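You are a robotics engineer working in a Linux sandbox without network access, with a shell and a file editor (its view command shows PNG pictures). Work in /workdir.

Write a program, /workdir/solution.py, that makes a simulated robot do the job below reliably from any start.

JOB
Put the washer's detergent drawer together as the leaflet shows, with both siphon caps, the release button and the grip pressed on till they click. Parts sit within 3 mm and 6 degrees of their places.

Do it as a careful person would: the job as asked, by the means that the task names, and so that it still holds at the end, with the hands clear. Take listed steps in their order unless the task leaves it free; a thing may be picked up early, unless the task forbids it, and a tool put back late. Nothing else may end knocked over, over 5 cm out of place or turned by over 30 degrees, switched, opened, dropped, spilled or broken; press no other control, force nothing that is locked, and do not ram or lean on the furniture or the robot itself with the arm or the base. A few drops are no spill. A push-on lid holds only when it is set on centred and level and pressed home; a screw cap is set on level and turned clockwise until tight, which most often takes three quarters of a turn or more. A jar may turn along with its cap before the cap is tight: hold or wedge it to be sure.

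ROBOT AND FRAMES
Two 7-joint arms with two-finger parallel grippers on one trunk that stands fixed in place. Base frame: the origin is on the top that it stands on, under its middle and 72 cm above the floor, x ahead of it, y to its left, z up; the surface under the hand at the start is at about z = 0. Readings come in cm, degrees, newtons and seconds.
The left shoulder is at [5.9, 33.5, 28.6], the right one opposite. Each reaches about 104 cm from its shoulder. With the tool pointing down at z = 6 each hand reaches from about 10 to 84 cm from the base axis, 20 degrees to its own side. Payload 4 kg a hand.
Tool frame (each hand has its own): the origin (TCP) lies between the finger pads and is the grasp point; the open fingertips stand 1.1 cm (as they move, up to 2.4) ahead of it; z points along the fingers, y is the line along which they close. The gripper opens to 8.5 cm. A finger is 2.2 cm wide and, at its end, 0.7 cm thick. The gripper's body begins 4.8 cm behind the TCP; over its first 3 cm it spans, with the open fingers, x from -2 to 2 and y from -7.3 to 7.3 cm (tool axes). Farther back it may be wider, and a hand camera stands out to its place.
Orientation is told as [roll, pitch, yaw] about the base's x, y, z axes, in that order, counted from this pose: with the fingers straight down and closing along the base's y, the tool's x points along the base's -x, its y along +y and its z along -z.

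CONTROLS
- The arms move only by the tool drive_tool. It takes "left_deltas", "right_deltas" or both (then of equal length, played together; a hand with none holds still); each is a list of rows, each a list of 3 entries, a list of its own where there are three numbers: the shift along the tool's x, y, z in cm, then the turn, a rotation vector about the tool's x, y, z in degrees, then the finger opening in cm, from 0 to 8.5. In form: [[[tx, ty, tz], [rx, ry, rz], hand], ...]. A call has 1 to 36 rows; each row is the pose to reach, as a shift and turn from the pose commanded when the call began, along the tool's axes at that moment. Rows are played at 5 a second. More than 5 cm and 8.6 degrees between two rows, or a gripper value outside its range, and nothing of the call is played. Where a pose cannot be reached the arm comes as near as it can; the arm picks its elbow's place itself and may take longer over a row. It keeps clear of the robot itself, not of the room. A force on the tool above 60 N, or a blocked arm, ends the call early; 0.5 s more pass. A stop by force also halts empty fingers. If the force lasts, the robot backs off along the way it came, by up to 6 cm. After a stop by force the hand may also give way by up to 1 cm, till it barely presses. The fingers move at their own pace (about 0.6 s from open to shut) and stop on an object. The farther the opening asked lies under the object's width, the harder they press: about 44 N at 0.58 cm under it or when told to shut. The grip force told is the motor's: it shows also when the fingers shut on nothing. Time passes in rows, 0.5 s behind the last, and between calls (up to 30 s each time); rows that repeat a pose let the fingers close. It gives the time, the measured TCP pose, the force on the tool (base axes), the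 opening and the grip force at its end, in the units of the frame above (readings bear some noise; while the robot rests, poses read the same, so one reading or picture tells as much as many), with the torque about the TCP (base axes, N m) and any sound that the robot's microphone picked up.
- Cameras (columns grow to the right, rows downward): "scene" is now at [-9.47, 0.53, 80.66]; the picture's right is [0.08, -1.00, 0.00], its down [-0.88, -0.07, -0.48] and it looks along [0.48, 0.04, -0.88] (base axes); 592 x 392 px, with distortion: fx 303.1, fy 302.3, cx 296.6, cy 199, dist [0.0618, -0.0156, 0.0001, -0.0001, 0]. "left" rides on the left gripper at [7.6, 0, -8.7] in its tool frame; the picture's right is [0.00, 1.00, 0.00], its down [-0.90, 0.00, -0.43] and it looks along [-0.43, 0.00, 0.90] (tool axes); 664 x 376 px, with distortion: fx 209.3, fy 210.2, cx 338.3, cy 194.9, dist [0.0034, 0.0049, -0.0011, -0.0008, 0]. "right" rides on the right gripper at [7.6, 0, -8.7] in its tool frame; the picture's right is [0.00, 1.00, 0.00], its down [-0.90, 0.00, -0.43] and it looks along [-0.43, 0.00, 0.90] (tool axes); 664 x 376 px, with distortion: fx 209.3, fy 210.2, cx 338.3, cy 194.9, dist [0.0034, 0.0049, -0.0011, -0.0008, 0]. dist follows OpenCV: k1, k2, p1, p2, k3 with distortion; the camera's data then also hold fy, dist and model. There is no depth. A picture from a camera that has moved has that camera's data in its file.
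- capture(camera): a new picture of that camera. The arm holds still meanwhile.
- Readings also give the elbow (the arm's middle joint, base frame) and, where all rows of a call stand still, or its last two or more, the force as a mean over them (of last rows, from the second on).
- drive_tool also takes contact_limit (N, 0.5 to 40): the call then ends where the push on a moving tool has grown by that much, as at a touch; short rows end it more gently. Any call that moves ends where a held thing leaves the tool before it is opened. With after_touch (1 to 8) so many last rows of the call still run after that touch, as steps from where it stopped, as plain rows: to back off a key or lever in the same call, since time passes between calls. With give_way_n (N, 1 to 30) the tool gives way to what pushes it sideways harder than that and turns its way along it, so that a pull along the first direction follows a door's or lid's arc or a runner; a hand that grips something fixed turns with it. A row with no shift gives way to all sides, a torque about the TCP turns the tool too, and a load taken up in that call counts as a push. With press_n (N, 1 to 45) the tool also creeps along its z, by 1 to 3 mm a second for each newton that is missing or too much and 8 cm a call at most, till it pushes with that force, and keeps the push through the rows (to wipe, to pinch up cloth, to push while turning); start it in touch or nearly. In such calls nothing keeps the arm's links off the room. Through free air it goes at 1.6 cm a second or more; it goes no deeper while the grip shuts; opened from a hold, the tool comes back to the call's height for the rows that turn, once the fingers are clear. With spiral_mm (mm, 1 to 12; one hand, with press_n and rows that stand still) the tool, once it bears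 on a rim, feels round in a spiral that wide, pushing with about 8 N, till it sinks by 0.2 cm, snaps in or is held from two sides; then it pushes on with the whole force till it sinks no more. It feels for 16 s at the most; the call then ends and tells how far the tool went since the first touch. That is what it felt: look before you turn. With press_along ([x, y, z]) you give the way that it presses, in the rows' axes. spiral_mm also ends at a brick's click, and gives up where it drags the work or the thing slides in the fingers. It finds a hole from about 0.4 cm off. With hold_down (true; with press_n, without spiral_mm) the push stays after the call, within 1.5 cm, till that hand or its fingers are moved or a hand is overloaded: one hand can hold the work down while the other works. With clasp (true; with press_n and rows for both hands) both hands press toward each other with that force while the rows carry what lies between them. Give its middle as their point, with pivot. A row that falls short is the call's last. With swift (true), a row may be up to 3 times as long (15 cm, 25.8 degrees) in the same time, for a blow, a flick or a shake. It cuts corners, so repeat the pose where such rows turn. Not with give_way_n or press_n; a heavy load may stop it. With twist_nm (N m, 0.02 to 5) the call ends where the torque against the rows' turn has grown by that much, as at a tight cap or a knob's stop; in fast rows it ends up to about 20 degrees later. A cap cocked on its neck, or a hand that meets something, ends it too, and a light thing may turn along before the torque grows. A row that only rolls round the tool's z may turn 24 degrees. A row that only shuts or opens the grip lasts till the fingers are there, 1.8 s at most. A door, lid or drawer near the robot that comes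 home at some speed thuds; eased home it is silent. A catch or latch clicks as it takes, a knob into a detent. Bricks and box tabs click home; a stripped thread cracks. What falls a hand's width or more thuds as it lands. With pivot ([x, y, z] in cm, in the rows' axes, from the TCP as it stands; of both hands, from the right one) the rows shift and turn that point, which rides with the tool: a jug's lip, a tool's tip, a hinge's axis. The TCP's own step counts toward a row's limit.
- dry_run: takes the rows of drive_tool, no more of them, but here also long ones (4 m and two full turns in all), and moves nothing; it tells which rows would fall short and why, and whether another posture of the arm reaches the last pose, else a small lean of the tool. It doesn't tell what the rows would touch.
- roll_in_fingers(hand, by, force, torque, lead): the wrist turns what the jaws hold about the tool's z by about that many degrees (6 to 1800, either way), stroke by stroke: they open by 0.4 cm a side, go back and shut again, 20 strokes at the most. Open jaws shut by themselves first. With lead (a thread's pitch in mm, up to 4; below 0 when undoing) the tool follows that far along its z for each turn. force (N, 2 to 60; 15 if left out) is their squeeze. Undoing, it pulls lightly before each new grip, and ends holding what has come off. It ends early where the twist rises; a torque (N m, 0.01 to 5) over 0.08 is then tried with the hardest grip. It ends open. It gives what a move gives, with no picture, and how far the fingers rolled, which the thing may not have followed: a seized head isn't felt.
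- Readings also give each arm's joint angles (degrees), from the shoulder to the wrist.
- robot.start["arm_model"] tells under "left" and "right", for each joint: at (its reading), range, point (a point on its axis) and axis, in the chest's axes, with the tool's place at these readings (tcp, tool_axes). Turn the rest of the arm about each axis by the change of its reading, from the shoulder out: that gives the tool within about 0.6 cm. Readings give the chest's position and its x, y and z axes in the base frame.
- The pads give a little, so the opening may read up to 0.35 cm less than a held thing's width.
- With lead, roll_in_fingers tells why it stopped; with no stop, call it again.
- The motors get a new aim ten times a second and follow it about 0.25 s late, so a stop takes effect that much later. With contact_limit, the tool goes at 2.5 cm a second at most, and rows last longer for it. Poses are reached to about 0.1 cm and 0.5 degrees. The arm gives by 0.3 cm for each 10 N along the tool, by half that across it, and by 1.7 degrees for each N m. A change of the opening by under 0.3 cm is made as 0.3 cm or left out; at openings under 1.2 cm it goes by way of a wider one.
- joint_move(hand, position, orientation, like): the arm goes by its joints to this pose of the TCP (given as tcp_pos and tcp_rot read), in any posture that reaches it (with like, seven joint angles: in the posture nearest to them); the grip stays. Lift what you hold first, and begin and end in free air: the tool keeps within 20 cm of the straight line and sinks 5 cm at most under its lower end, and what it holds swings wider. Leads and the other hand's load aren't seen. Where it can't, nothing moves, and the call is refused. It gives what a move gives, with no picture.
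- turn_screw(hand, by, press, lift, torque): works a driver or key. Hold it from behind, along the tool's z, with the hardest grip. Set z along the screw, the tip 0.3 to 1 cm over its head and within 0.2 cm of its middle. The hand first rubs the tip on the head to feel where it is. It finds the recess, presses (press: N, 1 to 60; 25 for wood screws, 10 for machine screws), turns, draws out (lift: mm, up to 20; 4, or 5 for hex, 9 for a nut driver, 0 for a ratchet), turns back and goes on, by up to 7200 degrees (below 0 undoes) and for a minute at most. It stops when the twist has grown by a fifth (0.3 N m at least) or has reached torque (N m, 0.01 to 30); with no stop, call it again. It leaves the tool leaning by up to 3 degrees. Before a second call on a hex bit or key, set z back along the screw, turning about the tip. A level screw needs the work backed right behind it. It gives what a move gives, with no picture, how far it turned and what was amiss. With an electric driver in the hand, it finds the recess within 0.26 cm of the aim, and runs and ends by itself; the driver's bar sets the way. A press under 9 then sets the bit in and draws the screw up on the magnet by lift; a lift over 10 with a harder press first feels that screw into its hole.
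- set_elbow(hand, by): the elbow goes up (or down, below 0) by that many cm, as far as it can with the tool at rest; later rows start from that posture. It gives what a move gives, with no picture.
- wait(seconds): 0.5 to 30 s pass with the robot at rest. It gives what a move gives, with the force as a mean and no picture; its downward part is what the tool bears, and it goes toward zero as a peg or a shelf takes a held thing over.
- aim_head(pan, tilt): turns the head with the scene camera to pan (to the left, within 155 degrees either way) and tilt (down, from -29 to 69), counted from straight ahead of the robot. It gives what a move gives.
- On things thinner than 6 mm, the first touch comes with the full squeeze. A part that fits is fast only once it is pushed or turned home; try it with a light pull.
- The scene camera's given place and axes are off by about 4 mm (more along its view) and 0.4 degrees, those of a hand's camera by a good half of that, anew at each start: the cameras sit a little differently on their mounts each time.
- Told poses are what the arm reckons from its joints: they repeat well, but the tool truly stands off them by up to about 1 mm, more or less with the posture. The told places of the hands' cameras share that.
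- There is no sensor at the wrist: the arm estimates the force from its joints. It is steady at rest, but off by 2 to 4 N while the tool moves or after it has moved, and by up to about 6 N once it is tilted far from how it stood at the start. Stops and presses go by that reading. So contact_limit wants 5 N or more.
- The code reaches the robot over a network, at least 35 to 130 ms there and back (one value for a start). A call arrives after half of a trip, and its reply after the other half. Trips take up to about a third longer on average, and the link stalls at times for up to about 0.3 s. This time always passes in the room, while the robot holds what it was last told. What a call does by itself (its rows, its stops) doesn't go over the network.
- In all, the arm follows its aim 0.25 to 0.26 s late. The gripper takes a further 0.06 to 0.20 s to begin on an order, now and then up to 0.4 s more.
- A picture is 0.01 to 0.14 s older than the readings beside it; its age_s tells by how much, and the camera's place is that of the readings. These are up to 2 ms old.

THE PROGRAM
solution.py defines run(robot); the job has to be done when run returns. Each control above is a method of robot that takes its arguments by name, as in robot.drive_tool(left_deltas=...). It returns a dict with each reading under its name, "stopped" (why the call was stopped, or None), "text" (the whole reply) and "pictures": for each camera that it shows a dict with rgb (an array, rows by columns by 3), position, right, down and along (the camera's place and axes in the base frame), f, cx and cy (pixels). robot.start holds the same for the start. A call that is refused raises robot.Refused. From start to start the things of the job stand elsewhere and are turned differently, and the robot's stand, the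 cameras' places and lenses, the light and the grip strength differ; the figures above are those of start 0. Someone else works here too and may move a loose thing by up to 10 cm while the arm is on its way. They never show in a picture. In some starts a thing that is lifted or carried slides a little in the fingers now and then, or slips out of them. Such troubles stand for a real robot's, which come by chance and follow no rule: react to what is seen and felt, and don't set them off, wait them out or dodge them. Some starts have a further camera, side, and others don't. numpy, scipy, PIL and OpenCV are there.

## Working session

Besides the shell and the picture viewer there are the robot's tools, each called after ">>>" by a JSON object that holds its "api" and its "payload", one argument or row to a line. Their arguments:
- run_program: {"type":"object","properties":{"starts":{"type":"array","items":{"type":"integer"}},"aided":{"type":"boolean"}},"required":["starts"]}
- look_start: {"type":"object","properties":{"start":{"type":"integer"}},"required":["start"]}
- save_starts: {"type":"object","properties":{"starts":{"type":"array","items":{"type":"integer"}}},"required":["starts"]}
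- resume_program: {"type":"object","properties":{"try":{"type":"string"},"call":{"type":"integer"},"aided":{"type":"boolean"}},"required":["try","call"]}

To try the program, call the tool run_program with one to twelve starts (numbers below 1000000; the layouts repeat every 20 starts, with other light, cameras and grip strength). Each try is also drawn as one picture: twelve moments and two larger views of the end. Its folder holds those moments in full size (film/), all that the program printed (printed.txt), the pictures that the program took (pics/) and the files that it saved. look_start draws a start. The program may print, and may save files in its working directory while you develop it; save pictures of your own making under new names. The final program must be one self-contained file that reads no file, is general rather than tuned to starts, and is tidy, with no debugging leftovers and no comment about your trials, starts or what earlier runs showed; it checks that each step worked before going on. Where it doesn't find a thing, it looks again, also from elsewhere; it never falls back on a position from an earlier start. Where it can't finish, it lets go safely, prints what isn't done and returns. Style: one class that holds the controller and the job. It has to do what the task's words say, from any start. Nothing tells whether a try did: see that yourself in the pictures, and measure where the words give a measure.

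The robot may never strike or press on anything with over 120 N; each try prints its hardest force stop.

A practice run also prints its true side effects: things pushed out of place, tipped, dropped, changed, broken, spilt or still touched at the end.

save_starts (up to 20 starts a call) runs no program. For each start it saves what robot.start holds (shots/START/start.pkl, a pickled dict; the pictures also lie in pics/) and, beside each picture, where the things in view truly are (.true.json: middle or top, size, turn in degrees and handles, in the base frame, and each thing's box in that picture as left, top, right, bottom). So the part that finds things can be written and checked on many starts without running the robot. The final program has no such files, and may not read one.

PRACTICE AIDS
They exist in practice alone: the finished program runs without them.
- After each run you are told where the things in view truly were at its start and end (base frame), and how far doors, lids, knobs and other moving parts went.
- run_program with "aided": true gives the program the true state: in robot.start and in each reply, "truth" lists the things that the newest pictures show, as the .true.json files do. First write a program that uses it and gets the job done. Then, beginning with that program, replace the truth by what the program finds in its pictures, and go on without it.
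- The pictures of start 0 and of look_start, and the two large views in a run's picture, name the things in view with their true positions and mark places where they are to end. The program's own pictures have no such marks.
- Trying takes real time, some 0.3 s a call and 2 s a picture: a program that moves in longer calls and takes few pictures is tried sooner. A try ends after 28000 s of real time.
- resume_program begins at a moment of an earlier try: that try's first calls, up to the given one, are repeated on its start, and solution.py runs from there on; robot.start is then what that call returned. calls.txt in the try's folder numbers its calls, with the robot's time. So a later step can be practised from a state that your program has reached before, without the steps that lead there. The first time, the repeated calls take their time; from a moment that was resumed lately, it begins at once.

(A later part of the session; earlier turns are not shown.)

View /workdir/tmp/a.png

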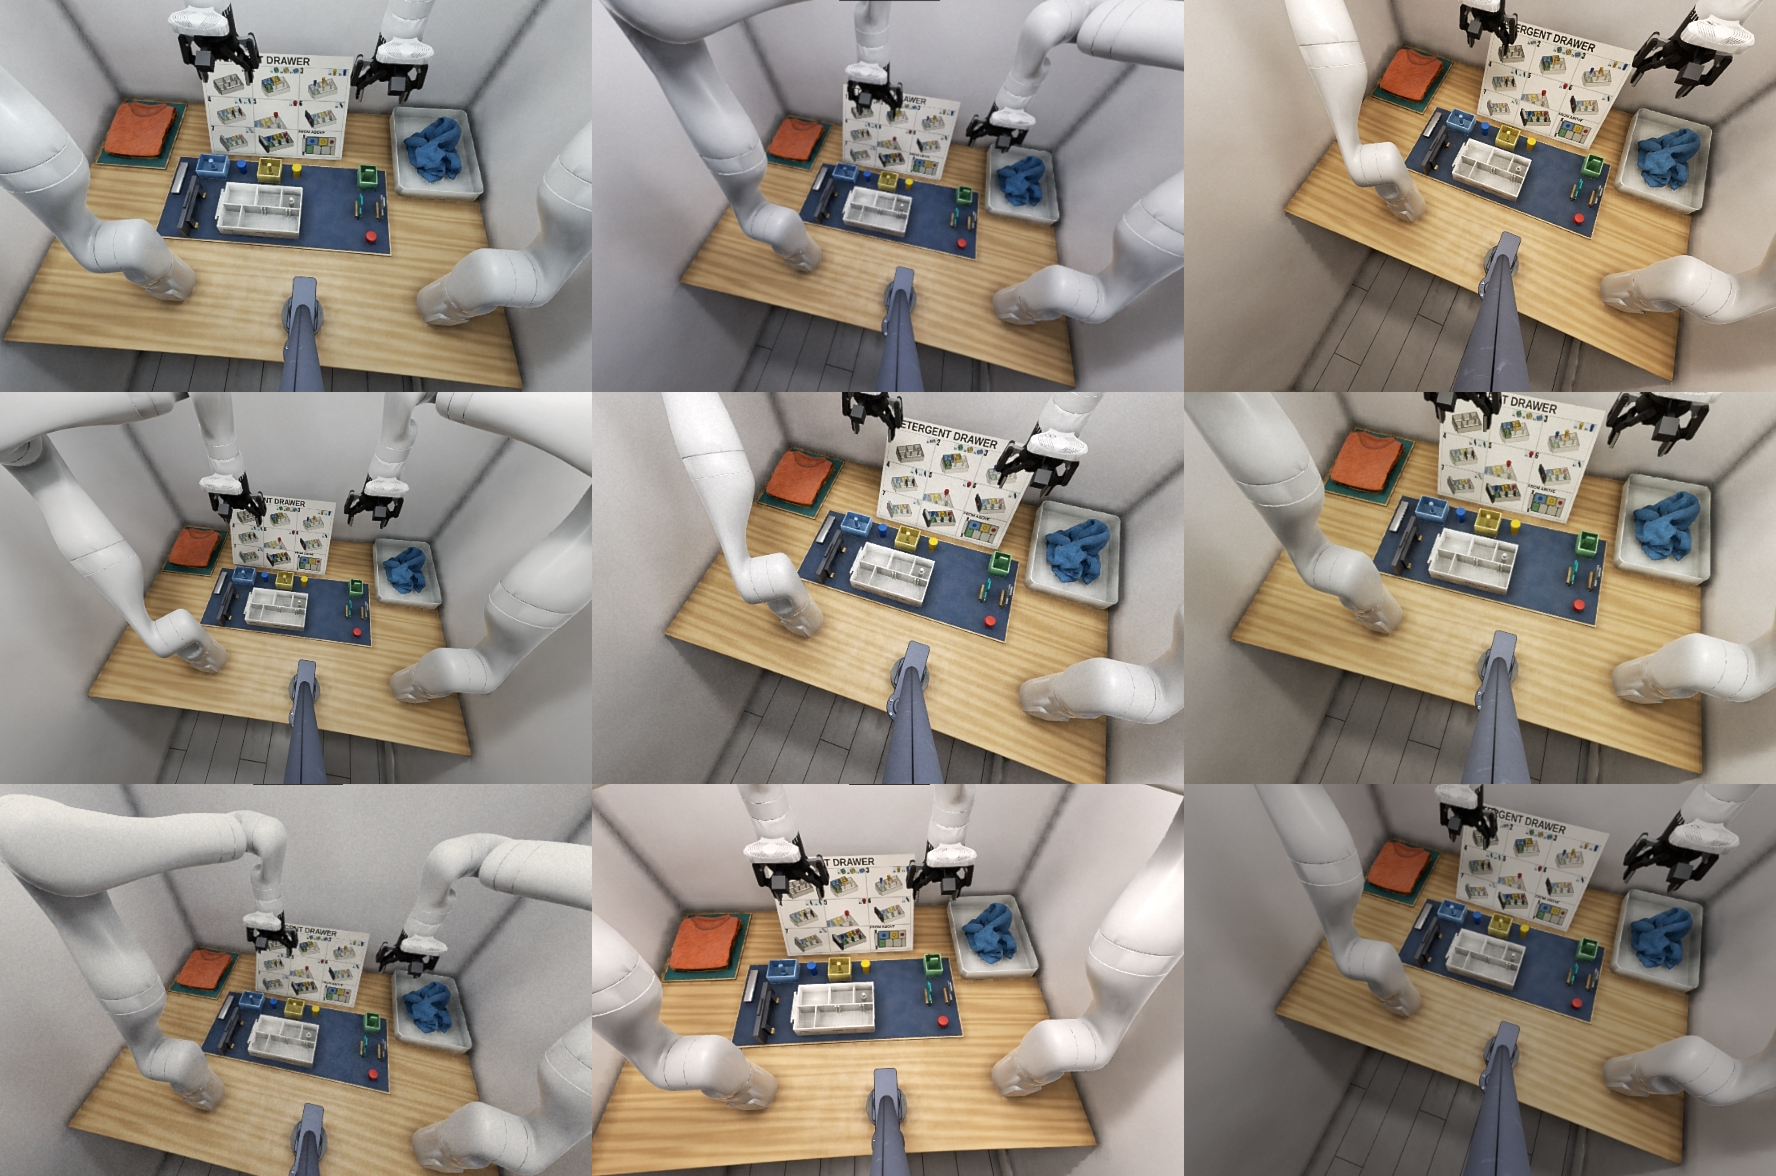

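```bash
cd /workdir; mkdir -p dev; cat > dev/base.py <<'EOF'
import numpy as np, cv2, pickle, json
from scipy.spatial.transform import Rotation as Rot
R0 = np.diag([-1.0, 1.0, -1.0])
def rot(roll=0, pitch=0, yaw=0):
    return Rot.from_euler('xyz', [roll, pitch, yaw], degrees=True).as_matrix() @ R0
class Base:
    def __init__(self, robot):
        self.robot = robot
        self.last = robot.start
        self.cmd = {h: self.pose(h) for h in ('left', 'right')}
        self.open = {h: min(8.5, robot.start[h + '_width']) for h in ('left', 'right')}
        self.shots = []
    def pose(self, h):
        return np.array(self.last[h + '_tcp_pos'], float), rot(*self.last[h + '_tcp_rot'])
    def move(self, h, p=None, R=None, w=None, step=4.0, hold=0, **kw):
        p0, Ra = self.cmd[h]
        p = p0 if p is None else np.array(p, float)
        R = Ra if R is None else R
        w = self.open[h] if w is None else w
        rv = Rot.from_matrix(Ra.T @ R).as_rotvec(degrees=True)
        d = Ra.T @ (p - p0)
        n = int(max(1, np.ceil(np.linalg.norm(d) / step), np.ceil(np.linalg.norm(rv) / 8)))
        rows = [[list(d * k / n), list(rv * k / n), w] for k in range(1, n + 1)]
        rows += [rows[-1]] * hold
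        r = self.robot.drive_tool(**{h + '_deltas': rows}, **kw)
        self.last = r
        self.open[h] = w
        self.cmd[h] = (p, R)
        if r['stopped'] or np.linalg.norm(self.pose(h)[0] - p) > 0.5:
            print('!!', h, r['stopped'], p, self.pose(h)[0], r['text'][:300])
            self.cmd[h] = self.pose(h)
        return r
    def snap(self, h, name):
        r = self.robot.capture(camera=h)
        pic = r['pictures'][h]
        pic = dict(pic); pic['name'] = name; pic['tcp'] = r.get(h + '_tcp_pos'); pic['rot'] = r.get(h + '_tcp_rot'); pic['width'] = r.get(h+'_width'); pic['truth'] = r.get('truth')
        pickle.dump(pic, open(name + '.pkl', 'wb'))
        return pic
    def view(self, h, target, dist, yaw, elev):
        """camera looks at target from dist, heading yaw, looking down by elev"""
        R = rot(0, -(64.5 - elev), yaw)
        along = R @ np.array([-0.43, 0, 0.903])
        c = np.array(target) - dist * along
        return c - R @ np.array([7.6, 0, -8.7]), R
EOF
cat > dev/e1.py <<'EOF'
def run(robot):
    b = Base(robot)
    print(robot.start.keys())
    print(robot.start.get('truth'))
    b.move('right', [40, -30, 30], rot())
    # leaflet: surface centre about (56,12.3,13.3), leaning back
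    n = 0
    for z, x in ((20.5, 59.5), (12.5, 55), (5, 50.5)):
        for y in (26, 12.3, -1.5):
            p, R = b.view('left', [x, y, z], 19, 0, 38 if z > 10 else 48)
            print(p)
            b.move('left', p, R, hold=1)
            r = b.snap('left', 'leaf%d' % n); n += 1
    print(b.last['text'])
    print(b.last.keys())
EOF
cat dev/base.py dev/e1.py > solution.py
python3 -c "
import cv2
a=cv2.imread('shots/7/pics/000_scene.png')
cv2.imwrite('tmp/a.png',cv2.resize(a[50:280,120:400],None,fx=5,fy=5,interpolation=cv2.INTER_CUBIC))"
python3 - <<'EOF'
import sys; sys.path.insert(0,'/workdir/dev')
from base import *
for z, x in ((20.5, 59.5), (12.5, 55), (5, 50.5)):
    print(Base.view(None,'left',[x,12,z],19,0,38 if z>10 else 48))
EOF
```

```text
(array([55.21639251, 12.        , 27.81412714]), array([[-0.89493436,  0.        ,  0.44619781],
       [ 0.        ,  1.        ,  0.        ],
       [-0.44619781,  0.        , -0.89493436]]))
(array([50.71639251, 12.        , 19.81412714]), array([[-0.89493436,  0.        ,  0.44619781],
       [ 0.        ,  1.        ,  0.        ],
       [-0.44619781,  0.        , -0.89493436]]))
(array([47.55155498, 12.        , 12.94684975]), array([[-0.95881973,  0.        ,  0.28401534],
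       [ 0.        ,  1.        ,  0.        ],
       [-0.28401534,  0.        , -0.95881973]]))
```

View /workdir/tmp/a.png

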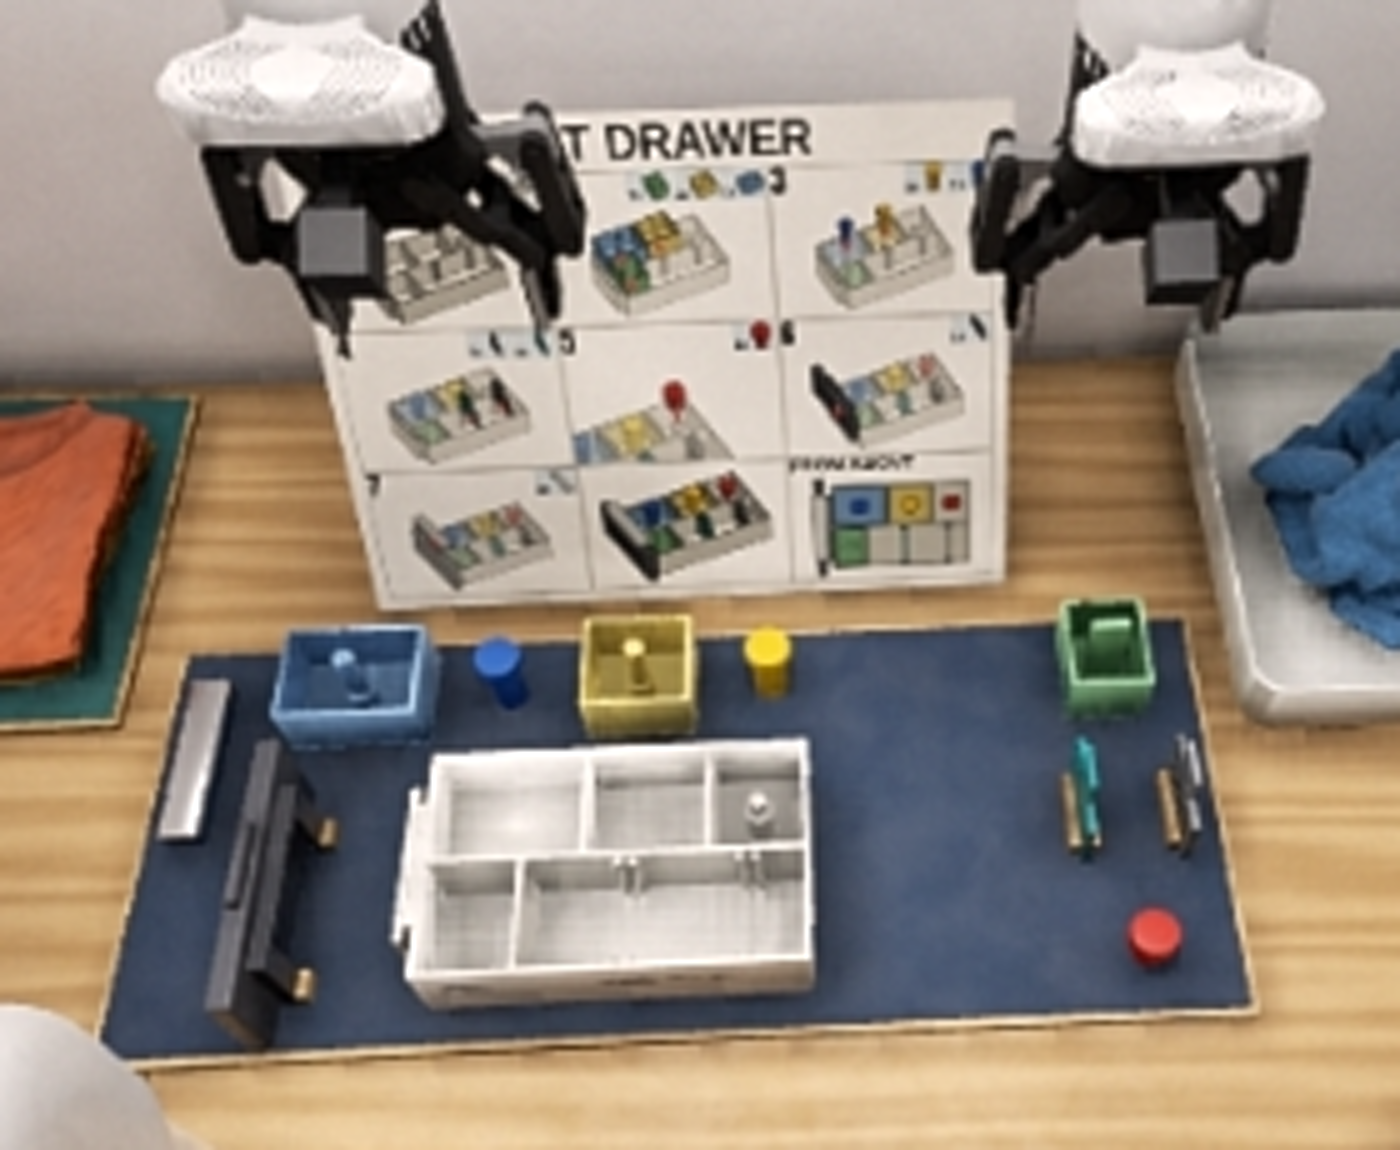

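>>> {"api": "run_program", "payload": {
  "starts": [0],
  "aided": true
}}

```text
start 0: the program ran to its end; ended at 18 s after 19 calls; force stops 0; side effects: none; picture: runs/002_start0/film.png
truly, at the start (base frame, cm): softener insert middle [40.7, 30.5, 3.7], turned -90.0 degrees; bleach insert middle [40.7, 13.0, 3.7], turned -90.0 degrees; prewash insert middle [40.7, -16.5, 4.0], turned -90.0 degrees; liquid gate middle [30.5, -14.0, 4.2], turned -90.0 degrees; outlet grid middle [30.5, -20.0, 4.2], turned -90.0 degrees; dispenser front middle [26.3, 33.0, 4.7], turned -90.0 degrees; blue siphon cap middle [41.0, 21.5, 3.3], turned -90.0 degrees; yellow siphon cap middle [41.0, 4.8, 3.3], turned -90.0 degrees; release button middle [21.5, -17.0, 2.5], turned -90.0 degrees; dispenser grip middle [36.5, 40.0, 1.8], turned -90.0 degrees; detergent drawer leaflet middle [57.5, 12.3, 13.3], turned -89.0 degrees; dispenser body middle [27.0, 14.0, 3.4], turned -90.0 degrees; blue sun tee middle [52.7, -38.1, 3.5], its own corners (two of the hem, then the upper outer ends) [[43.5, -35.9, 0.5], [61.7, -34.0, 0.6], [57.6, -37.5, 0.5], [48.8, -39.3, 0.5]], the middle of its top edge [59.1, -41.1, 1.5], 19% lying open; blue work board middle [31.5, 10.0, 1.1], turned -90.0 degrees; laundry tray middle [52.5, -37.0, 2.5], turned -180.0 degrees
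truly, at the end (base frame, cm): softener insert middle [40.7, 30.5, 3.7], turned -90.0 degrees; bleach insert middle [40.7, 13.0, 3.7], turned -90.0 degrees; prewash insert middle [40.7, -16.5, 4.0], turned -90.0 degrees; liquid gate middle [30.5, -14.0, 4.2], turned -90.0 degrees; outlet grid middle [30.5, -20.0, 4.2], turned -90.0 degrees; dispenser front middle [26.3, 33.0, 4.7], turned -90.0 degrees; blue siphon cap middle [41.0, 21.5, 3.3], turned -90.0 degrees; yellow siphon cap middle [41.0, 4.8, 3.3], turned -90.0 degrees; release button middle [21.5, -17.0, 2.5], turned -90.0 degrees; dispenser grip middle [36.5, 40.0, 1.8], turned -90.0 degrees; detergent drawer leaflet middle [57.5, 12.3, 13.3], turned -89.0 degrees; blue work board middle [31.5, 10.0, 1.1], turned -90.0 degrees; dispenser body middle [27.0, 14.0, 3.4], turned -90.0 degrees; blue sun tee middle [52.7, -38.1, 3.5], its own corners (two of the hem, then the upper outer ends) [[43.5, -35.9, 0.5], [61.7, -34.0, 0.6], [57.6, -37.5, 0.5], [48.8, -39.3, 0.5]], the middle of its top edge [59.1, -41.1, 1.5], 19% lying open; laundry tray middle [52.5, -37.0, 2.5], turned -180.0 degrees
ispenser grip', 'centre': [36.5, 40.0, 1.8], 'size': [2.4, 11.0, 1.7], 'yaw': -90.0, 'tilt': 0, 'foot_top_z': [0.9, 2.6]}, {'name': 'detergent drawer leaflet', 'centre': [57.5, 12.3, 13.3], 'size': [42.0, 19.3, 26.5], 'yaw': -89.0, 'tilt': 0, 'foot_top_z': [0.0, 26.5]}, {'name': 'dispenser body', 'centre': [27.0, 14.0, 3.4], 'size': [23.0, 14.0, 5.0], 'yaw': -90.0, 'tilt': 0, 'foot_top_z': [0.9, 5.9]}, {'name': 'blue sun tee', 'centre': [52.7, -38.1, 3.5], 'corners': [[41.7, -35.6, 1.1], [46.0, -44.9, 1.0], [61.8, -43.6, 1.6], [56.5, -28.7, 2.3]], 'top_z': 9.9, 'own_corners': [[43.5, -35.9, 0.5], [61.7, -34.0, 0.6], [57.6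, -37.5, 0.5], [48.8, -39.3, 0.5]], 'lies_open': 0.19, 'neck': [59.1, -41.1, 1.5]}, {'name': 'blue work board', 'centre': [31.5, 10.0, 1.1], 'size': [66.0, 28.0, 2.1], 'yaw': -90.0, 'tilt': 0, 'foot_top_z': [0.0, 2.1]}, {'name': 'laundry tray', 'centre': [52.5, -37.0, 2.5], 'size': [32.0, 23.5, 5.0], 'yaw': -180.0, 'tilt': 0, 'foot_top_z': [0.0, 5.0]}]
[55.21639251 26.         27.81412714]
[55.21639251 12.3        27.81412714]
[55.21639251 -1.5        27.81412714]
[50.71639251 26.         19.81412714]
[50.71639251 12.3        19.81412714]
[50.71639251 -1.5        19.81412714]
[47.55155498 26.         12.94684975]
[47.55155498 12.3        12.94684975]
[47.55155498 -1.5        12.94684975]
time_s: 18.3
left_tcp_pos: [47.49, -1.51, 12.92]
left_tcp_rot: [0.1, -16.7, -0.2]
left_force: [1.6, 2.1, 0.2]
left_moment: [-0.08, 0.23, -0.2]
left_width: 8.53
left_grip_force: 0.0
left_joint angles: [30.3, 37.4, -25.3, 95.9, 40.6, 45.5, 102.5]
left_elbow: [28.21, 20.7, 62.18]
right_tcp_pos: [40.04, -30.0, 29.97]
right_tcp_rot: [-0.1, -0.1, 0.1]
right_force: [-1.1, -0.5, -2.0]
right_moment: [0.08, 0.18, -0.03]
right_width: 8.53
right_grip_force: 0.0
right_joint angles: [-23.2, 7.5, -31.7, 101.2, 4.2, 72.4, 170.6]
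right_elbow: [10.5, -35.62, 70.3]
left joints allow a turn about the tool's z of: [90.0, -360.0]
chest position: [-0.01, -0.01, 28.61]
chest axes: [[1.0, 0.0, 0.0], [0.0, 1.0, 0.0], [0.0, 0.0, 1.0]]
head pan, tilt: [4.7, 61.5]
dict_keys(['stopped', 'text', 'time_s', 'left_tcp_pos', 'left_tcp_rot', 'left_force', 'left_moment', 'left_width', 'left_grip_force', 'left_joint angles', 'left_elbow', 'right_tcp_pos', 'right_tcp_rot', 'right_force', 'right_moment', 'right_width', 'right_grip_force', 'right_joint angles', 'right_elbow', "left joints allow a turn about the tool's z of", 'chest position', 'chest axes', 'head pan, tilt', 'truth', 'pictures'])
```

```bash
cd /workdir; ls -R runs/002_start0 | head -70; cat runs/002_start0/calls.txt; python3 -c "
import cv2,pickle,numpy as np
ims=[pickle.load(open(f'runs/002_start0/leaf{i}.pkl','rb'))['rgb'][::-1,::-1,::-1] for i in range(9)]
cv2.imwrite('tmp/a.png',np.vstack([np.hstack(ims[r*3:r*3+3]) for r in range(3)]))
"
```

```text
runs/002_start0:
calls.txt
film
film.png
leaf0.pkl
leaf1.pkl
leaf2.pkl
leaf3.pkl
leaf4.pkl
leaf5.pkl
leaf6.pkl
leaf7.pkl
leaf8.pkl
pics
printed.txt
solution.py

runs/002_start0/film:
00_0s.png
01_0s.png
02_5s.png
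03_5s.png
04_5s.png
05_11s.png
06_11s.png
07_17s.png
08_17s.png
09_17s.png
10_18s.png
11_18s.png

runs/002_start0/pics:
000_left.json
000_left.png
000_right.json
000_right.png
000_scene.json
000_scene.png
003_left.json
003_left.png
005_left.json
005_left.png
008_left.json
008_left.png
010_left.json
010_left.png
013_left.json
013_left.png
015_left.json
015_left.png
017_left.json
017_left.png
020_left.json
020_left.png
022_left.json
022_left.png
1 1.6 s drive_tool
2 3.3 s drive_tool
3 3.4 s capture
4 5.0 s drive_tool
5 5.0 s capture
6 6.6 s drive_tool
7 6.7 s capture
8 9.1 s drive_tool
9 9.2 s capture
10 10.8 s drive_tool
11 10.8 s capture
12 12.4 s drive_tool
13 12.5 s capture
14 14.9 s drive_tool
15 14.9 s capture
16 16.5 s drive_tool
17 16.6 s capture
18 18.3 s drive_tool
19 18.4 s capture
```

View /workdir/tmp/a.png

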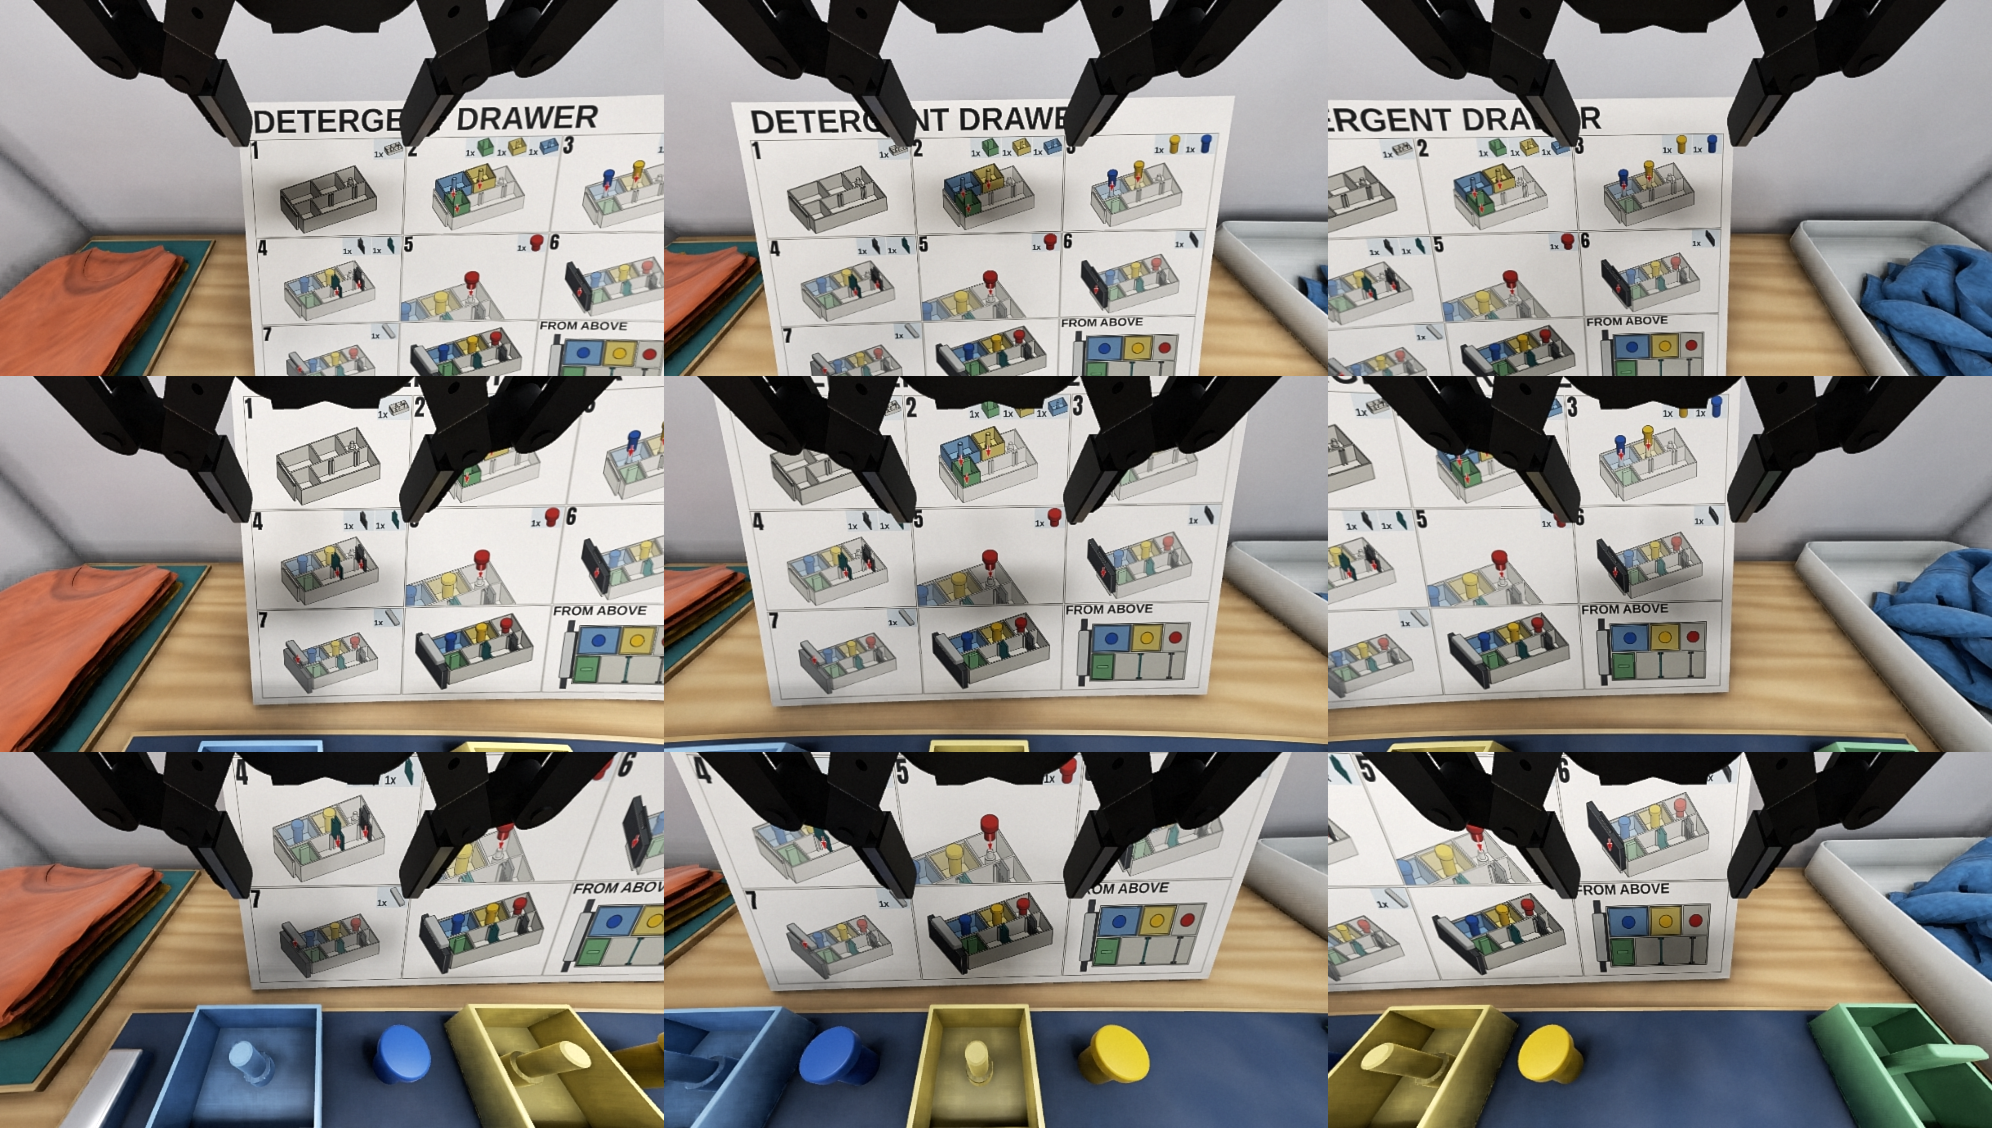

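View /workdir/runs/002_start0/film.png

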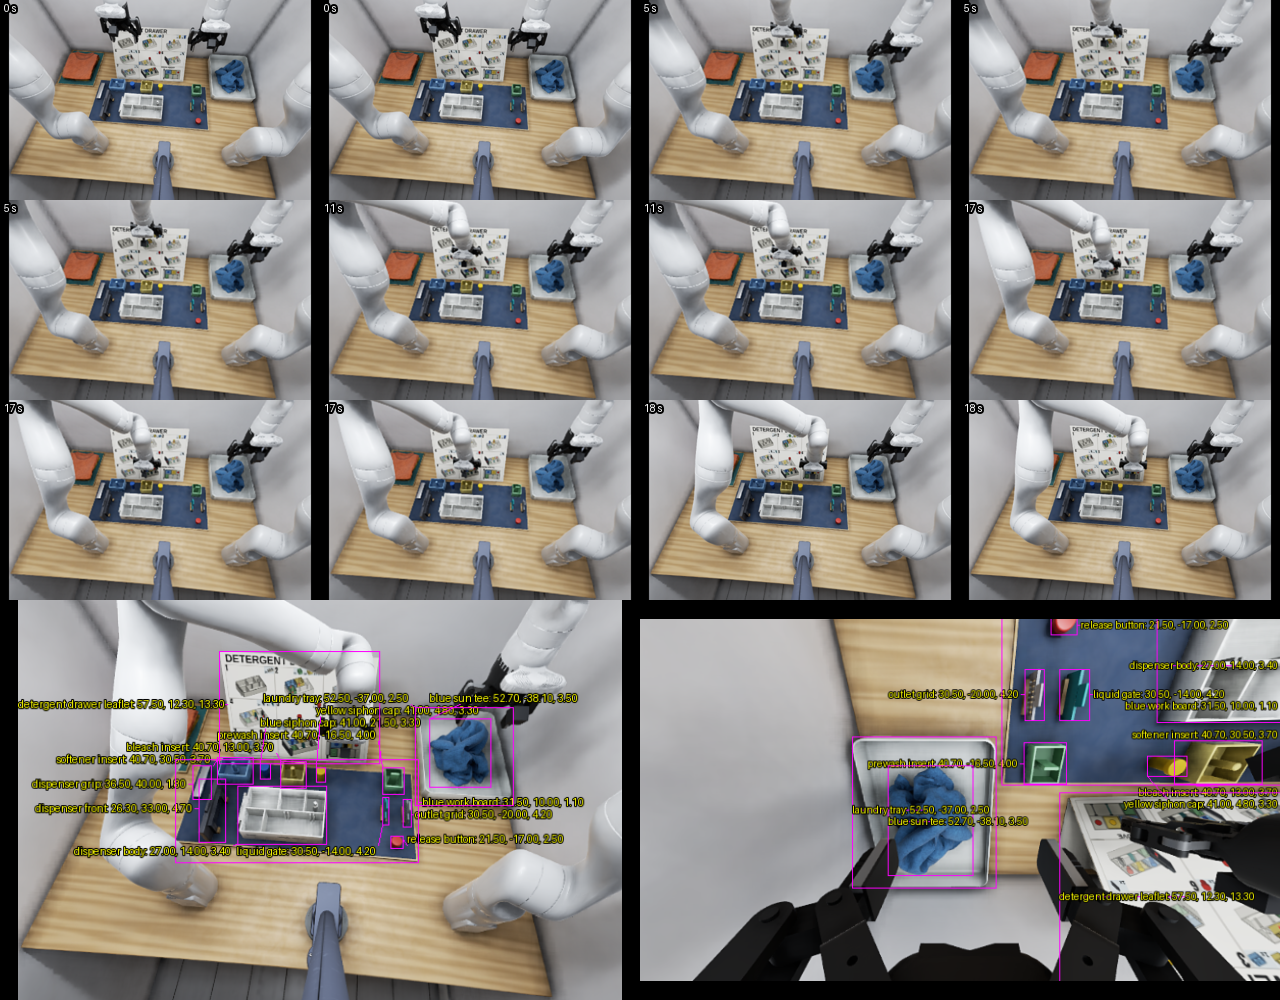

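```bash
cd /workdir; python3 -c "
import cv2,pickle,numpy as np
ims=[pickle.load(open(f'runs/002_start0/leaf{i}.pkl','rb'))['rgb'][::-1,::-1,::-1] for i in range(9)]
def c(i,x,y): return cv2.resize(np.ascontiguousarray(ims[i][y:y+110,x:x+160]),None,fx=4,fy=4,interpolation=cv2.INTER_LANCZOS4)
t=[c(3,245,20),c(4,245,20),c(5,245,20),c(6,245,20),c(7,245,20),c(8,245,20),c(6,245,130),c(7,245,125),c(8,245,125)]
cv2.imwrite('tmp/a.png',np.vstack([np.hstack(t[r*3:r*3+3]) for r in range(3)]))
"
cat > dev/e2.py <<'EOF'
def run(robot):
    b = Base(robot)
    b.move('right', [36, -30, 30], rot())
    def go(h, name, target, dist, yaw, elev):
        p, R = b.view(h, target, dist, yaw, elev)
        print(name, p.round(1))
        b.move(h, p, R, hold=2)
        b.snap(h, name)
    L = 'left'
    go(L, 'body_top', [27, 14, 5], 22, 0, 90)
    go(L, 'body_a', [27, 14, 5], 19, 0, 70)
    go(L, 'body_b', [27, 20, 5], 17, 0, 85)
    go(L, 'body_c', [27, 7, 5], 17, 0, 85)
    go(L, 'ins_top', [40.7, 28, 5], 18, 0, 85)
    go(L, 'ins_top2', [40.7, 10, 5], 18, 0, 85)
    go(L, 'front_top', [27, 31, 7], 18, 0, 90)
    go(L, 'front_a', [27, 38, 7], 18, 0, 70)
    go(L, 'grip_top', [36.5, 40, 2], 18, 0, 80)
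    b.move(L, [35, 40, 22], rot())
    go(L, 'grip_side', [36.5, 40, 2], 20, -90, 45)
    go(L, 'front_out', [27, 33, 6], 20, -90, 50)
    go(L, 'body_d', [27, 25, 5], 18, -90, 70)
    go(L, 'body_e', [27, 12, 5], 18, -90, 70)
    b.move(L, [32, 30, 22], rot())
    go(L, 'front_in', [27, 33, 6], 20, 90, 50)
    go(L, 'front_in2', [27, 30, 6], 18, 90, 70)
    go(L, 'body_f', [27, 14, 5], 18, 90, 65)
    b.move(L, [32, 35, 25], rot())
    Rr = 'right'
    go(Rr, 'r_top', [30, -17, 6], 18, 0, 90)
    go(Rr, 'r_a', [40, -17, 5], 17, 0, 70)
    go(Rr, 'r_b', [22, -17, 3], 17, 0, 70)
    go(Rr, 'r_c', [30.5, -20, 5], 18, 90, 45)
    go(Rr, 'r_d', [30.5, -14, 5], 18, 90, 55)
    b.move(Rr, [32, -17, 22], rot())
    go(Rr, 'r_e', [30.5, -14, 5], 18, -90, 45)
EOF
cat dev/base.py dev/e2.py > solution.py
```

```text
(no output)
```

View /workdir/tmp/a.png

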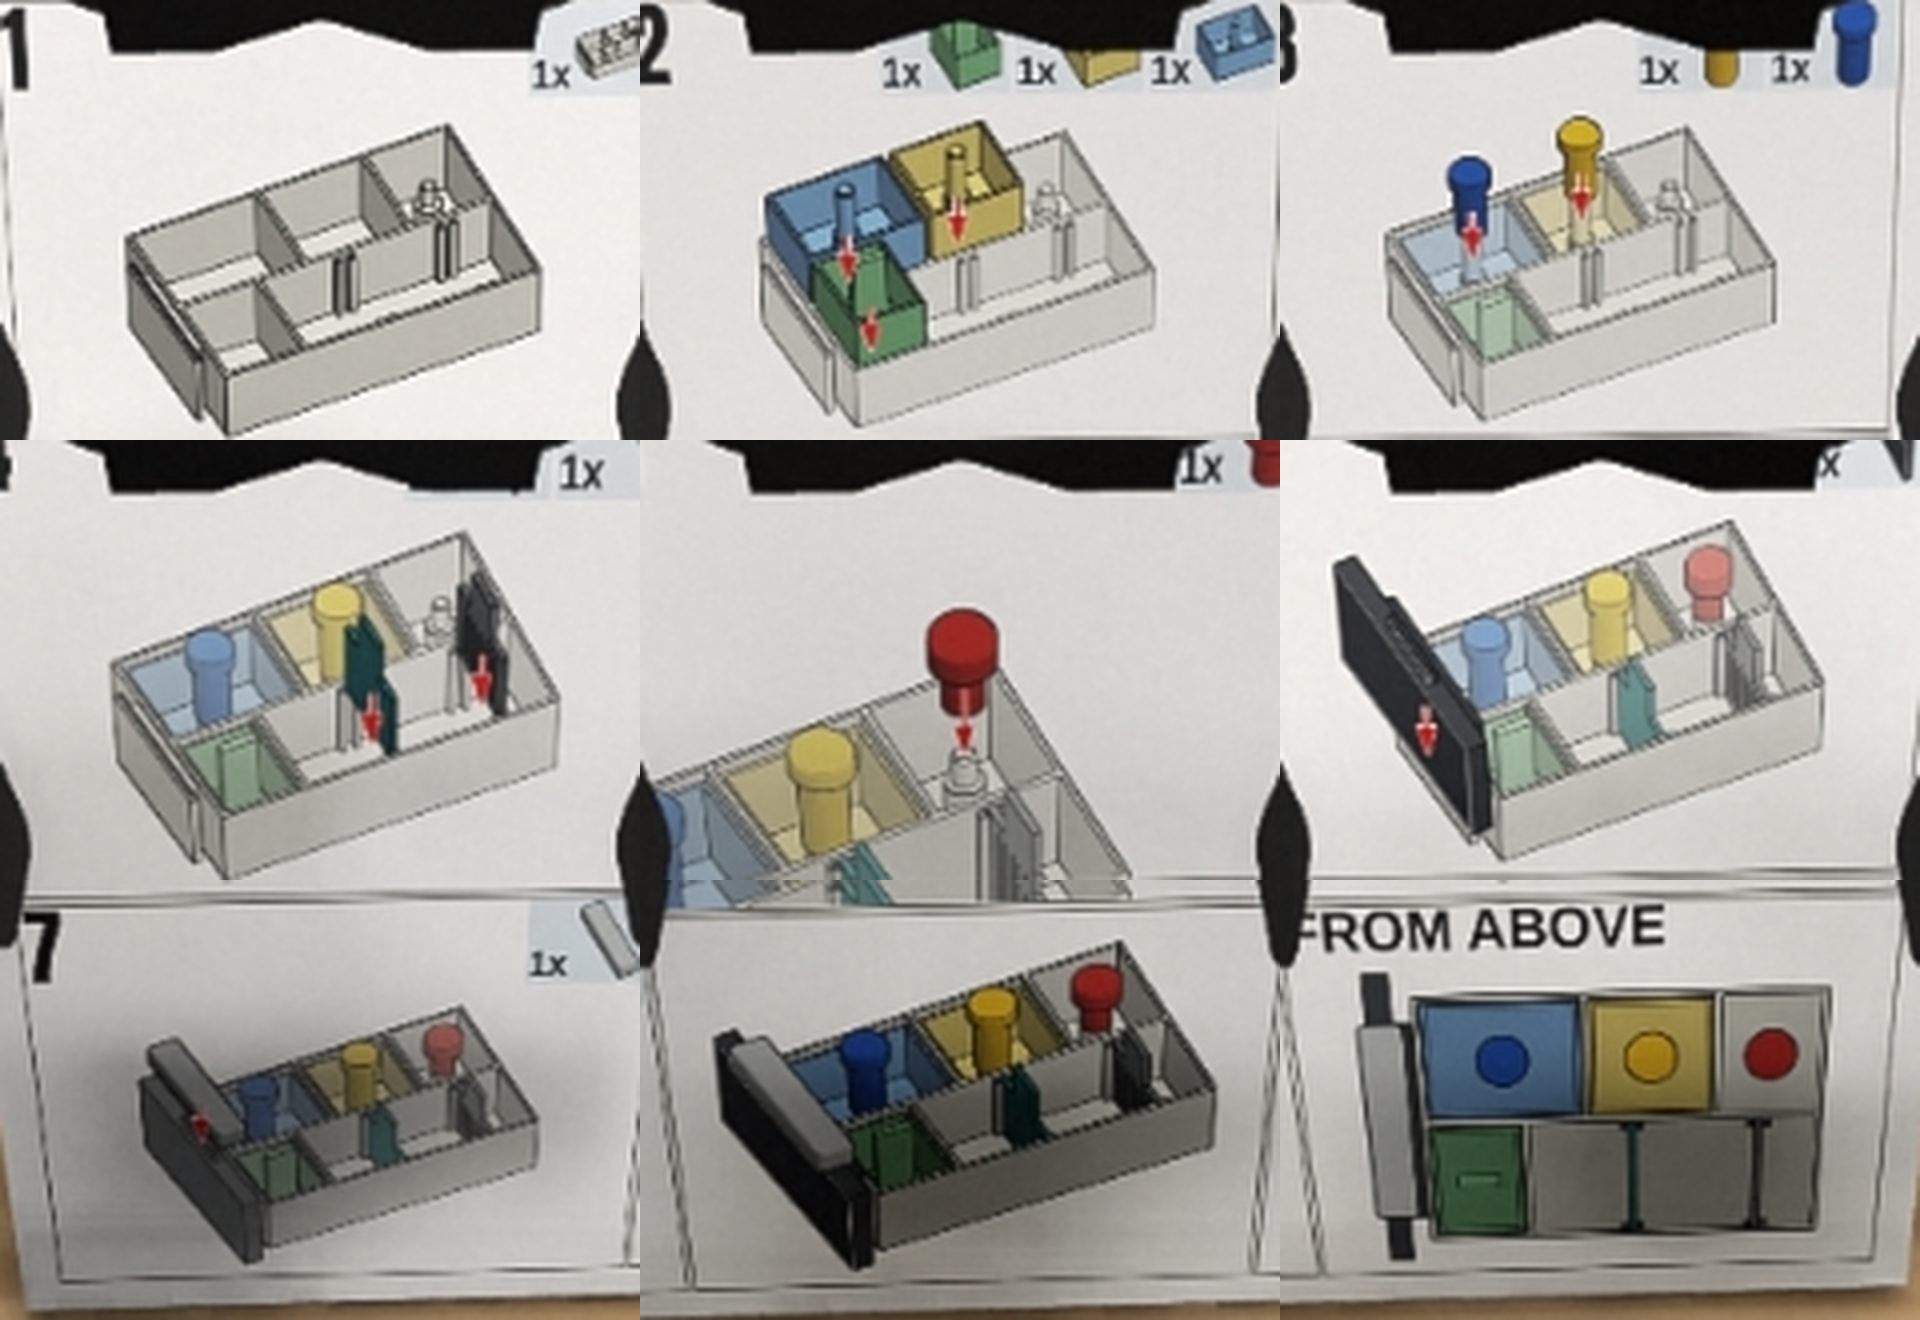

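>>> {"api": "run_program", "payload": {
  "starts": [7],
  "aided": true
}}

```text
start 7: the program ran to its end; ended at 63 s after 49 calls; force stops 0; side effects: none; picture: runs/003_start7/film.png
truly, at the start (base frame, cm): softener insert middle [40.7, 30.5, 3.7], turned -90.0 degrees; bleach insert middle [40.7, 13.0, 3.7], turned -90.0 degrees; prewash insert middle [40.7, -16.5, 4.0], turned -90.0 degrees; liquid gate middle [30.5, -14.0, 4.2], turned -90.0 degrees; outlet grid middle [30.5, -20.0, 4.2], turned -90.0 degrees; dispenser front middle [26.3, 33.0, 4.7], turned -90.0 degrees; blue siphon cap middle [41.0, 21.5, 3.3], turned -90.0 degrees; yellow siphon cap middle [41.0, 4.8, 3.3], turned -90.0 degrees; release button middle [21.5, -17.0, 2.5], turned -90.0 degrees; dispenser grip middle [36.5, 40.0, 1.8], turned -90.0 degrees; detergent drawer leaflet middle [58.3, 10.0, 13.3], turned -90.0 degrees; dispenser body middle [27.0, 14.0, 3.4], turned -90.0 degrees; blue work board middle [31.5, 10.0, 1.1], turned -90.0 degrees; blue sun tee middle [52.7, -38.1, 3.5], its own corners (two of the hem, then the upper outer ends) [[43.5, -35.9, 0.5], [61.7, -34.0, 0.6], [57.6, -37.5, 0.5], [48.8, -39.3, 0.5]], the middle of its top edge [59.1, -41.1, 1.5], 19% lying open; laundry tray middle [52.5, -37.0, 2.5], turned -180.0 degrees
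truly, at the end (base frame, cm): softener insert middle [40.7, 30.5, 3.7], turned -90.0 degrees; bleach insert middle [40.7, 13.0, 3.7], turned -90.0 degrees; prewash insert middle [40.7, -16.5, 4.0], turned -90.0 degrees; liquid gate middle [30.5, -14.0, 4.2], turned -90.0 degrees; outlet grid middle [30.5, -20.0, 4.2], turned -90.0 degrees; dispenser front middle [26.3, 33.0, 4.7], turned -90.0 degrees; blue siphon cap middle [41.0, 21.5, 3.3], turned -90.0 degrees; yellow siphon cap middle [41.0, 4.8, 3.3], turned -90.0 degrees; release button middle [21.5, -17.0, 2.5], turned -90.0 degrees; dispenser grip middle [36.5, 40.0, 1.8], turned -90.0 degrees; blue work board middle [31.5, 10.0, 1.1], turned -90.0 degrees; dispenser body middle [27.0, 14.0, 3.4], turned -90.0 degrees; detergent drawer leaflet middle [58.3, 10.0, 13.3], turned -90.0 degrees; laundry tray middle [52.5, -37.0, 2.5], turned -180.0 degrees; blue sun tee middle [52.7, -38.1, 3.5], its own corners (two of the hem, then the upper outer ends) [[43.5, -35.9, 0.5], [61.7, -34.0, 0.6], [57.6, -37.5, 0.5], [48.8, -39.3, 0.5]], the middle of its top edge [59.1, -41.1, 1.5], 19% lying open; folded orange tee middle [53.5, 56.6, 4.0], turned -89.0 degrees
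-31.7]
left_force: [1.1, 1.2, 0.0]
left_moment: [-0.21, 0.24, 0.01]
left_width: 8.53
left_grip_force: 0.1
left_joint angles: [-79.4, 46.4, -96.0, 122.6, 46.8, 65.6, 173.8]
left_elbow: [10.31, 62.7, 58.1]
right_tcp_pos: [35.95
front_out [27.  36.3 14.8]
!! left stopped in row 2 (left hand): the arm was blocked (upper arm on something outside); the commanded pose is now the measured one [27.         36.31170448 14.81148191] [34.98 39.04 18.09] time_s: 26.8
left_tcp_pos: [34.98, 39.04, 18.09]
left_tcp_rot: [-2.4, -6.5, -34.7]
left_force: [0.9, 2.8, -0.9]
left_moment: [-0.54, 0.16, 0.01]
left_width: 8.53
left_grip_force: 0.2
left_joint angles: [-78.1, 46.6, -97.8, 124.2, 47.5, 65.5, 172.9]
left_elbow: [11.0, 62.78, 57.89]
right_tcp_pos: [35
body_d [27.  24.4 12.5]
body_e [27.  11.4 12.5]
front_in [27.  29.7 14.8]
front_in2 [27.  30.6 13.5]
body_f [27.  13.9 12.6]
r_top [ 33.1 -17.   12.9]
r_a [ 40.9 -17.   11.6]
r_b [ 22.9 -17.    9.6]
r_c [ 30.5 -22.7  12.1]
!! right stopped in row 9 (right hand): the arm was blocked (upper arm on something outside); the commanded pose is now the measured one [ 30.5        -22.65354682  12.07398086] [ 27.46 -19.06  11.33] time_s: 54.6
left_tcp_pos: [32.01, 35.02, 25.0]
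left_tcp_rot: [-0.2, -0.2, 0.0]
left_force: [0.3, 0.0, 1.0]
left_moment: [-0.02, -0.01, 0.06]
left_width: 8.53
left_grip_force: 0.1
left_joint angles: [-71.0, 44.4, -112.3, 118.9, 40.7, 83.3, 125.5]
left_elbow: [14.1, 60.91, 59.11]
right_tcp_pos: [27.4
r_d [ 30.5 -15.4  12.4]
!! right stopped in row 3 (right hand): the arm was blocked (upper arm on something outside); the commanded pose is now the measured one [ 30.5        -15.3848496   12.42729477] [ 28.69 -18.1   11.99] time_s: 56.0
left_tcp_pos: [32.02, 35.01, 24.98]
left_tcp_rot: [-0.2, -0.2, 0.0]
left_force: [-0.6, 0.0, 1.0]
left_moment: [-0.03, -0.08, 0.04]
left_width: 8.53
left_grip_force: 0.2
left_joint angles: [-70.9, 44.4, -112.3, 118.9, 40.7, 83.3, 125.5]
left_elbow: [14.1, 60.91, 59.11]
right_tcp_pos: [28
!! right stopped in row 3 (right hand): the arm was blocked (upper arm on something outside); the commanded pose is now the measured one [ 32. -17.  22.] [ 28.58 -17.59  12.78] time_s: 57.9
left_tcp_pos: [32.01, 35.02, 25.0]
left_tcp_rot: [-0.2, -0.2, 0.0]
left_force: [-0.3, 0.9, 1.4]
left_moment: [-0.15, -0.12, 0.06]
left_width: 8.53
left_grip_force: 0.0
left_joint angles: [-71.0, 44.4, -112.3, 118.9, 40.7, 83.3, 125.5]
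left_elbow: [14.1, 60.91, 59.11]
right_tcp_pos: [28.
r_e [ 30.5 -11.3  12.1]
```

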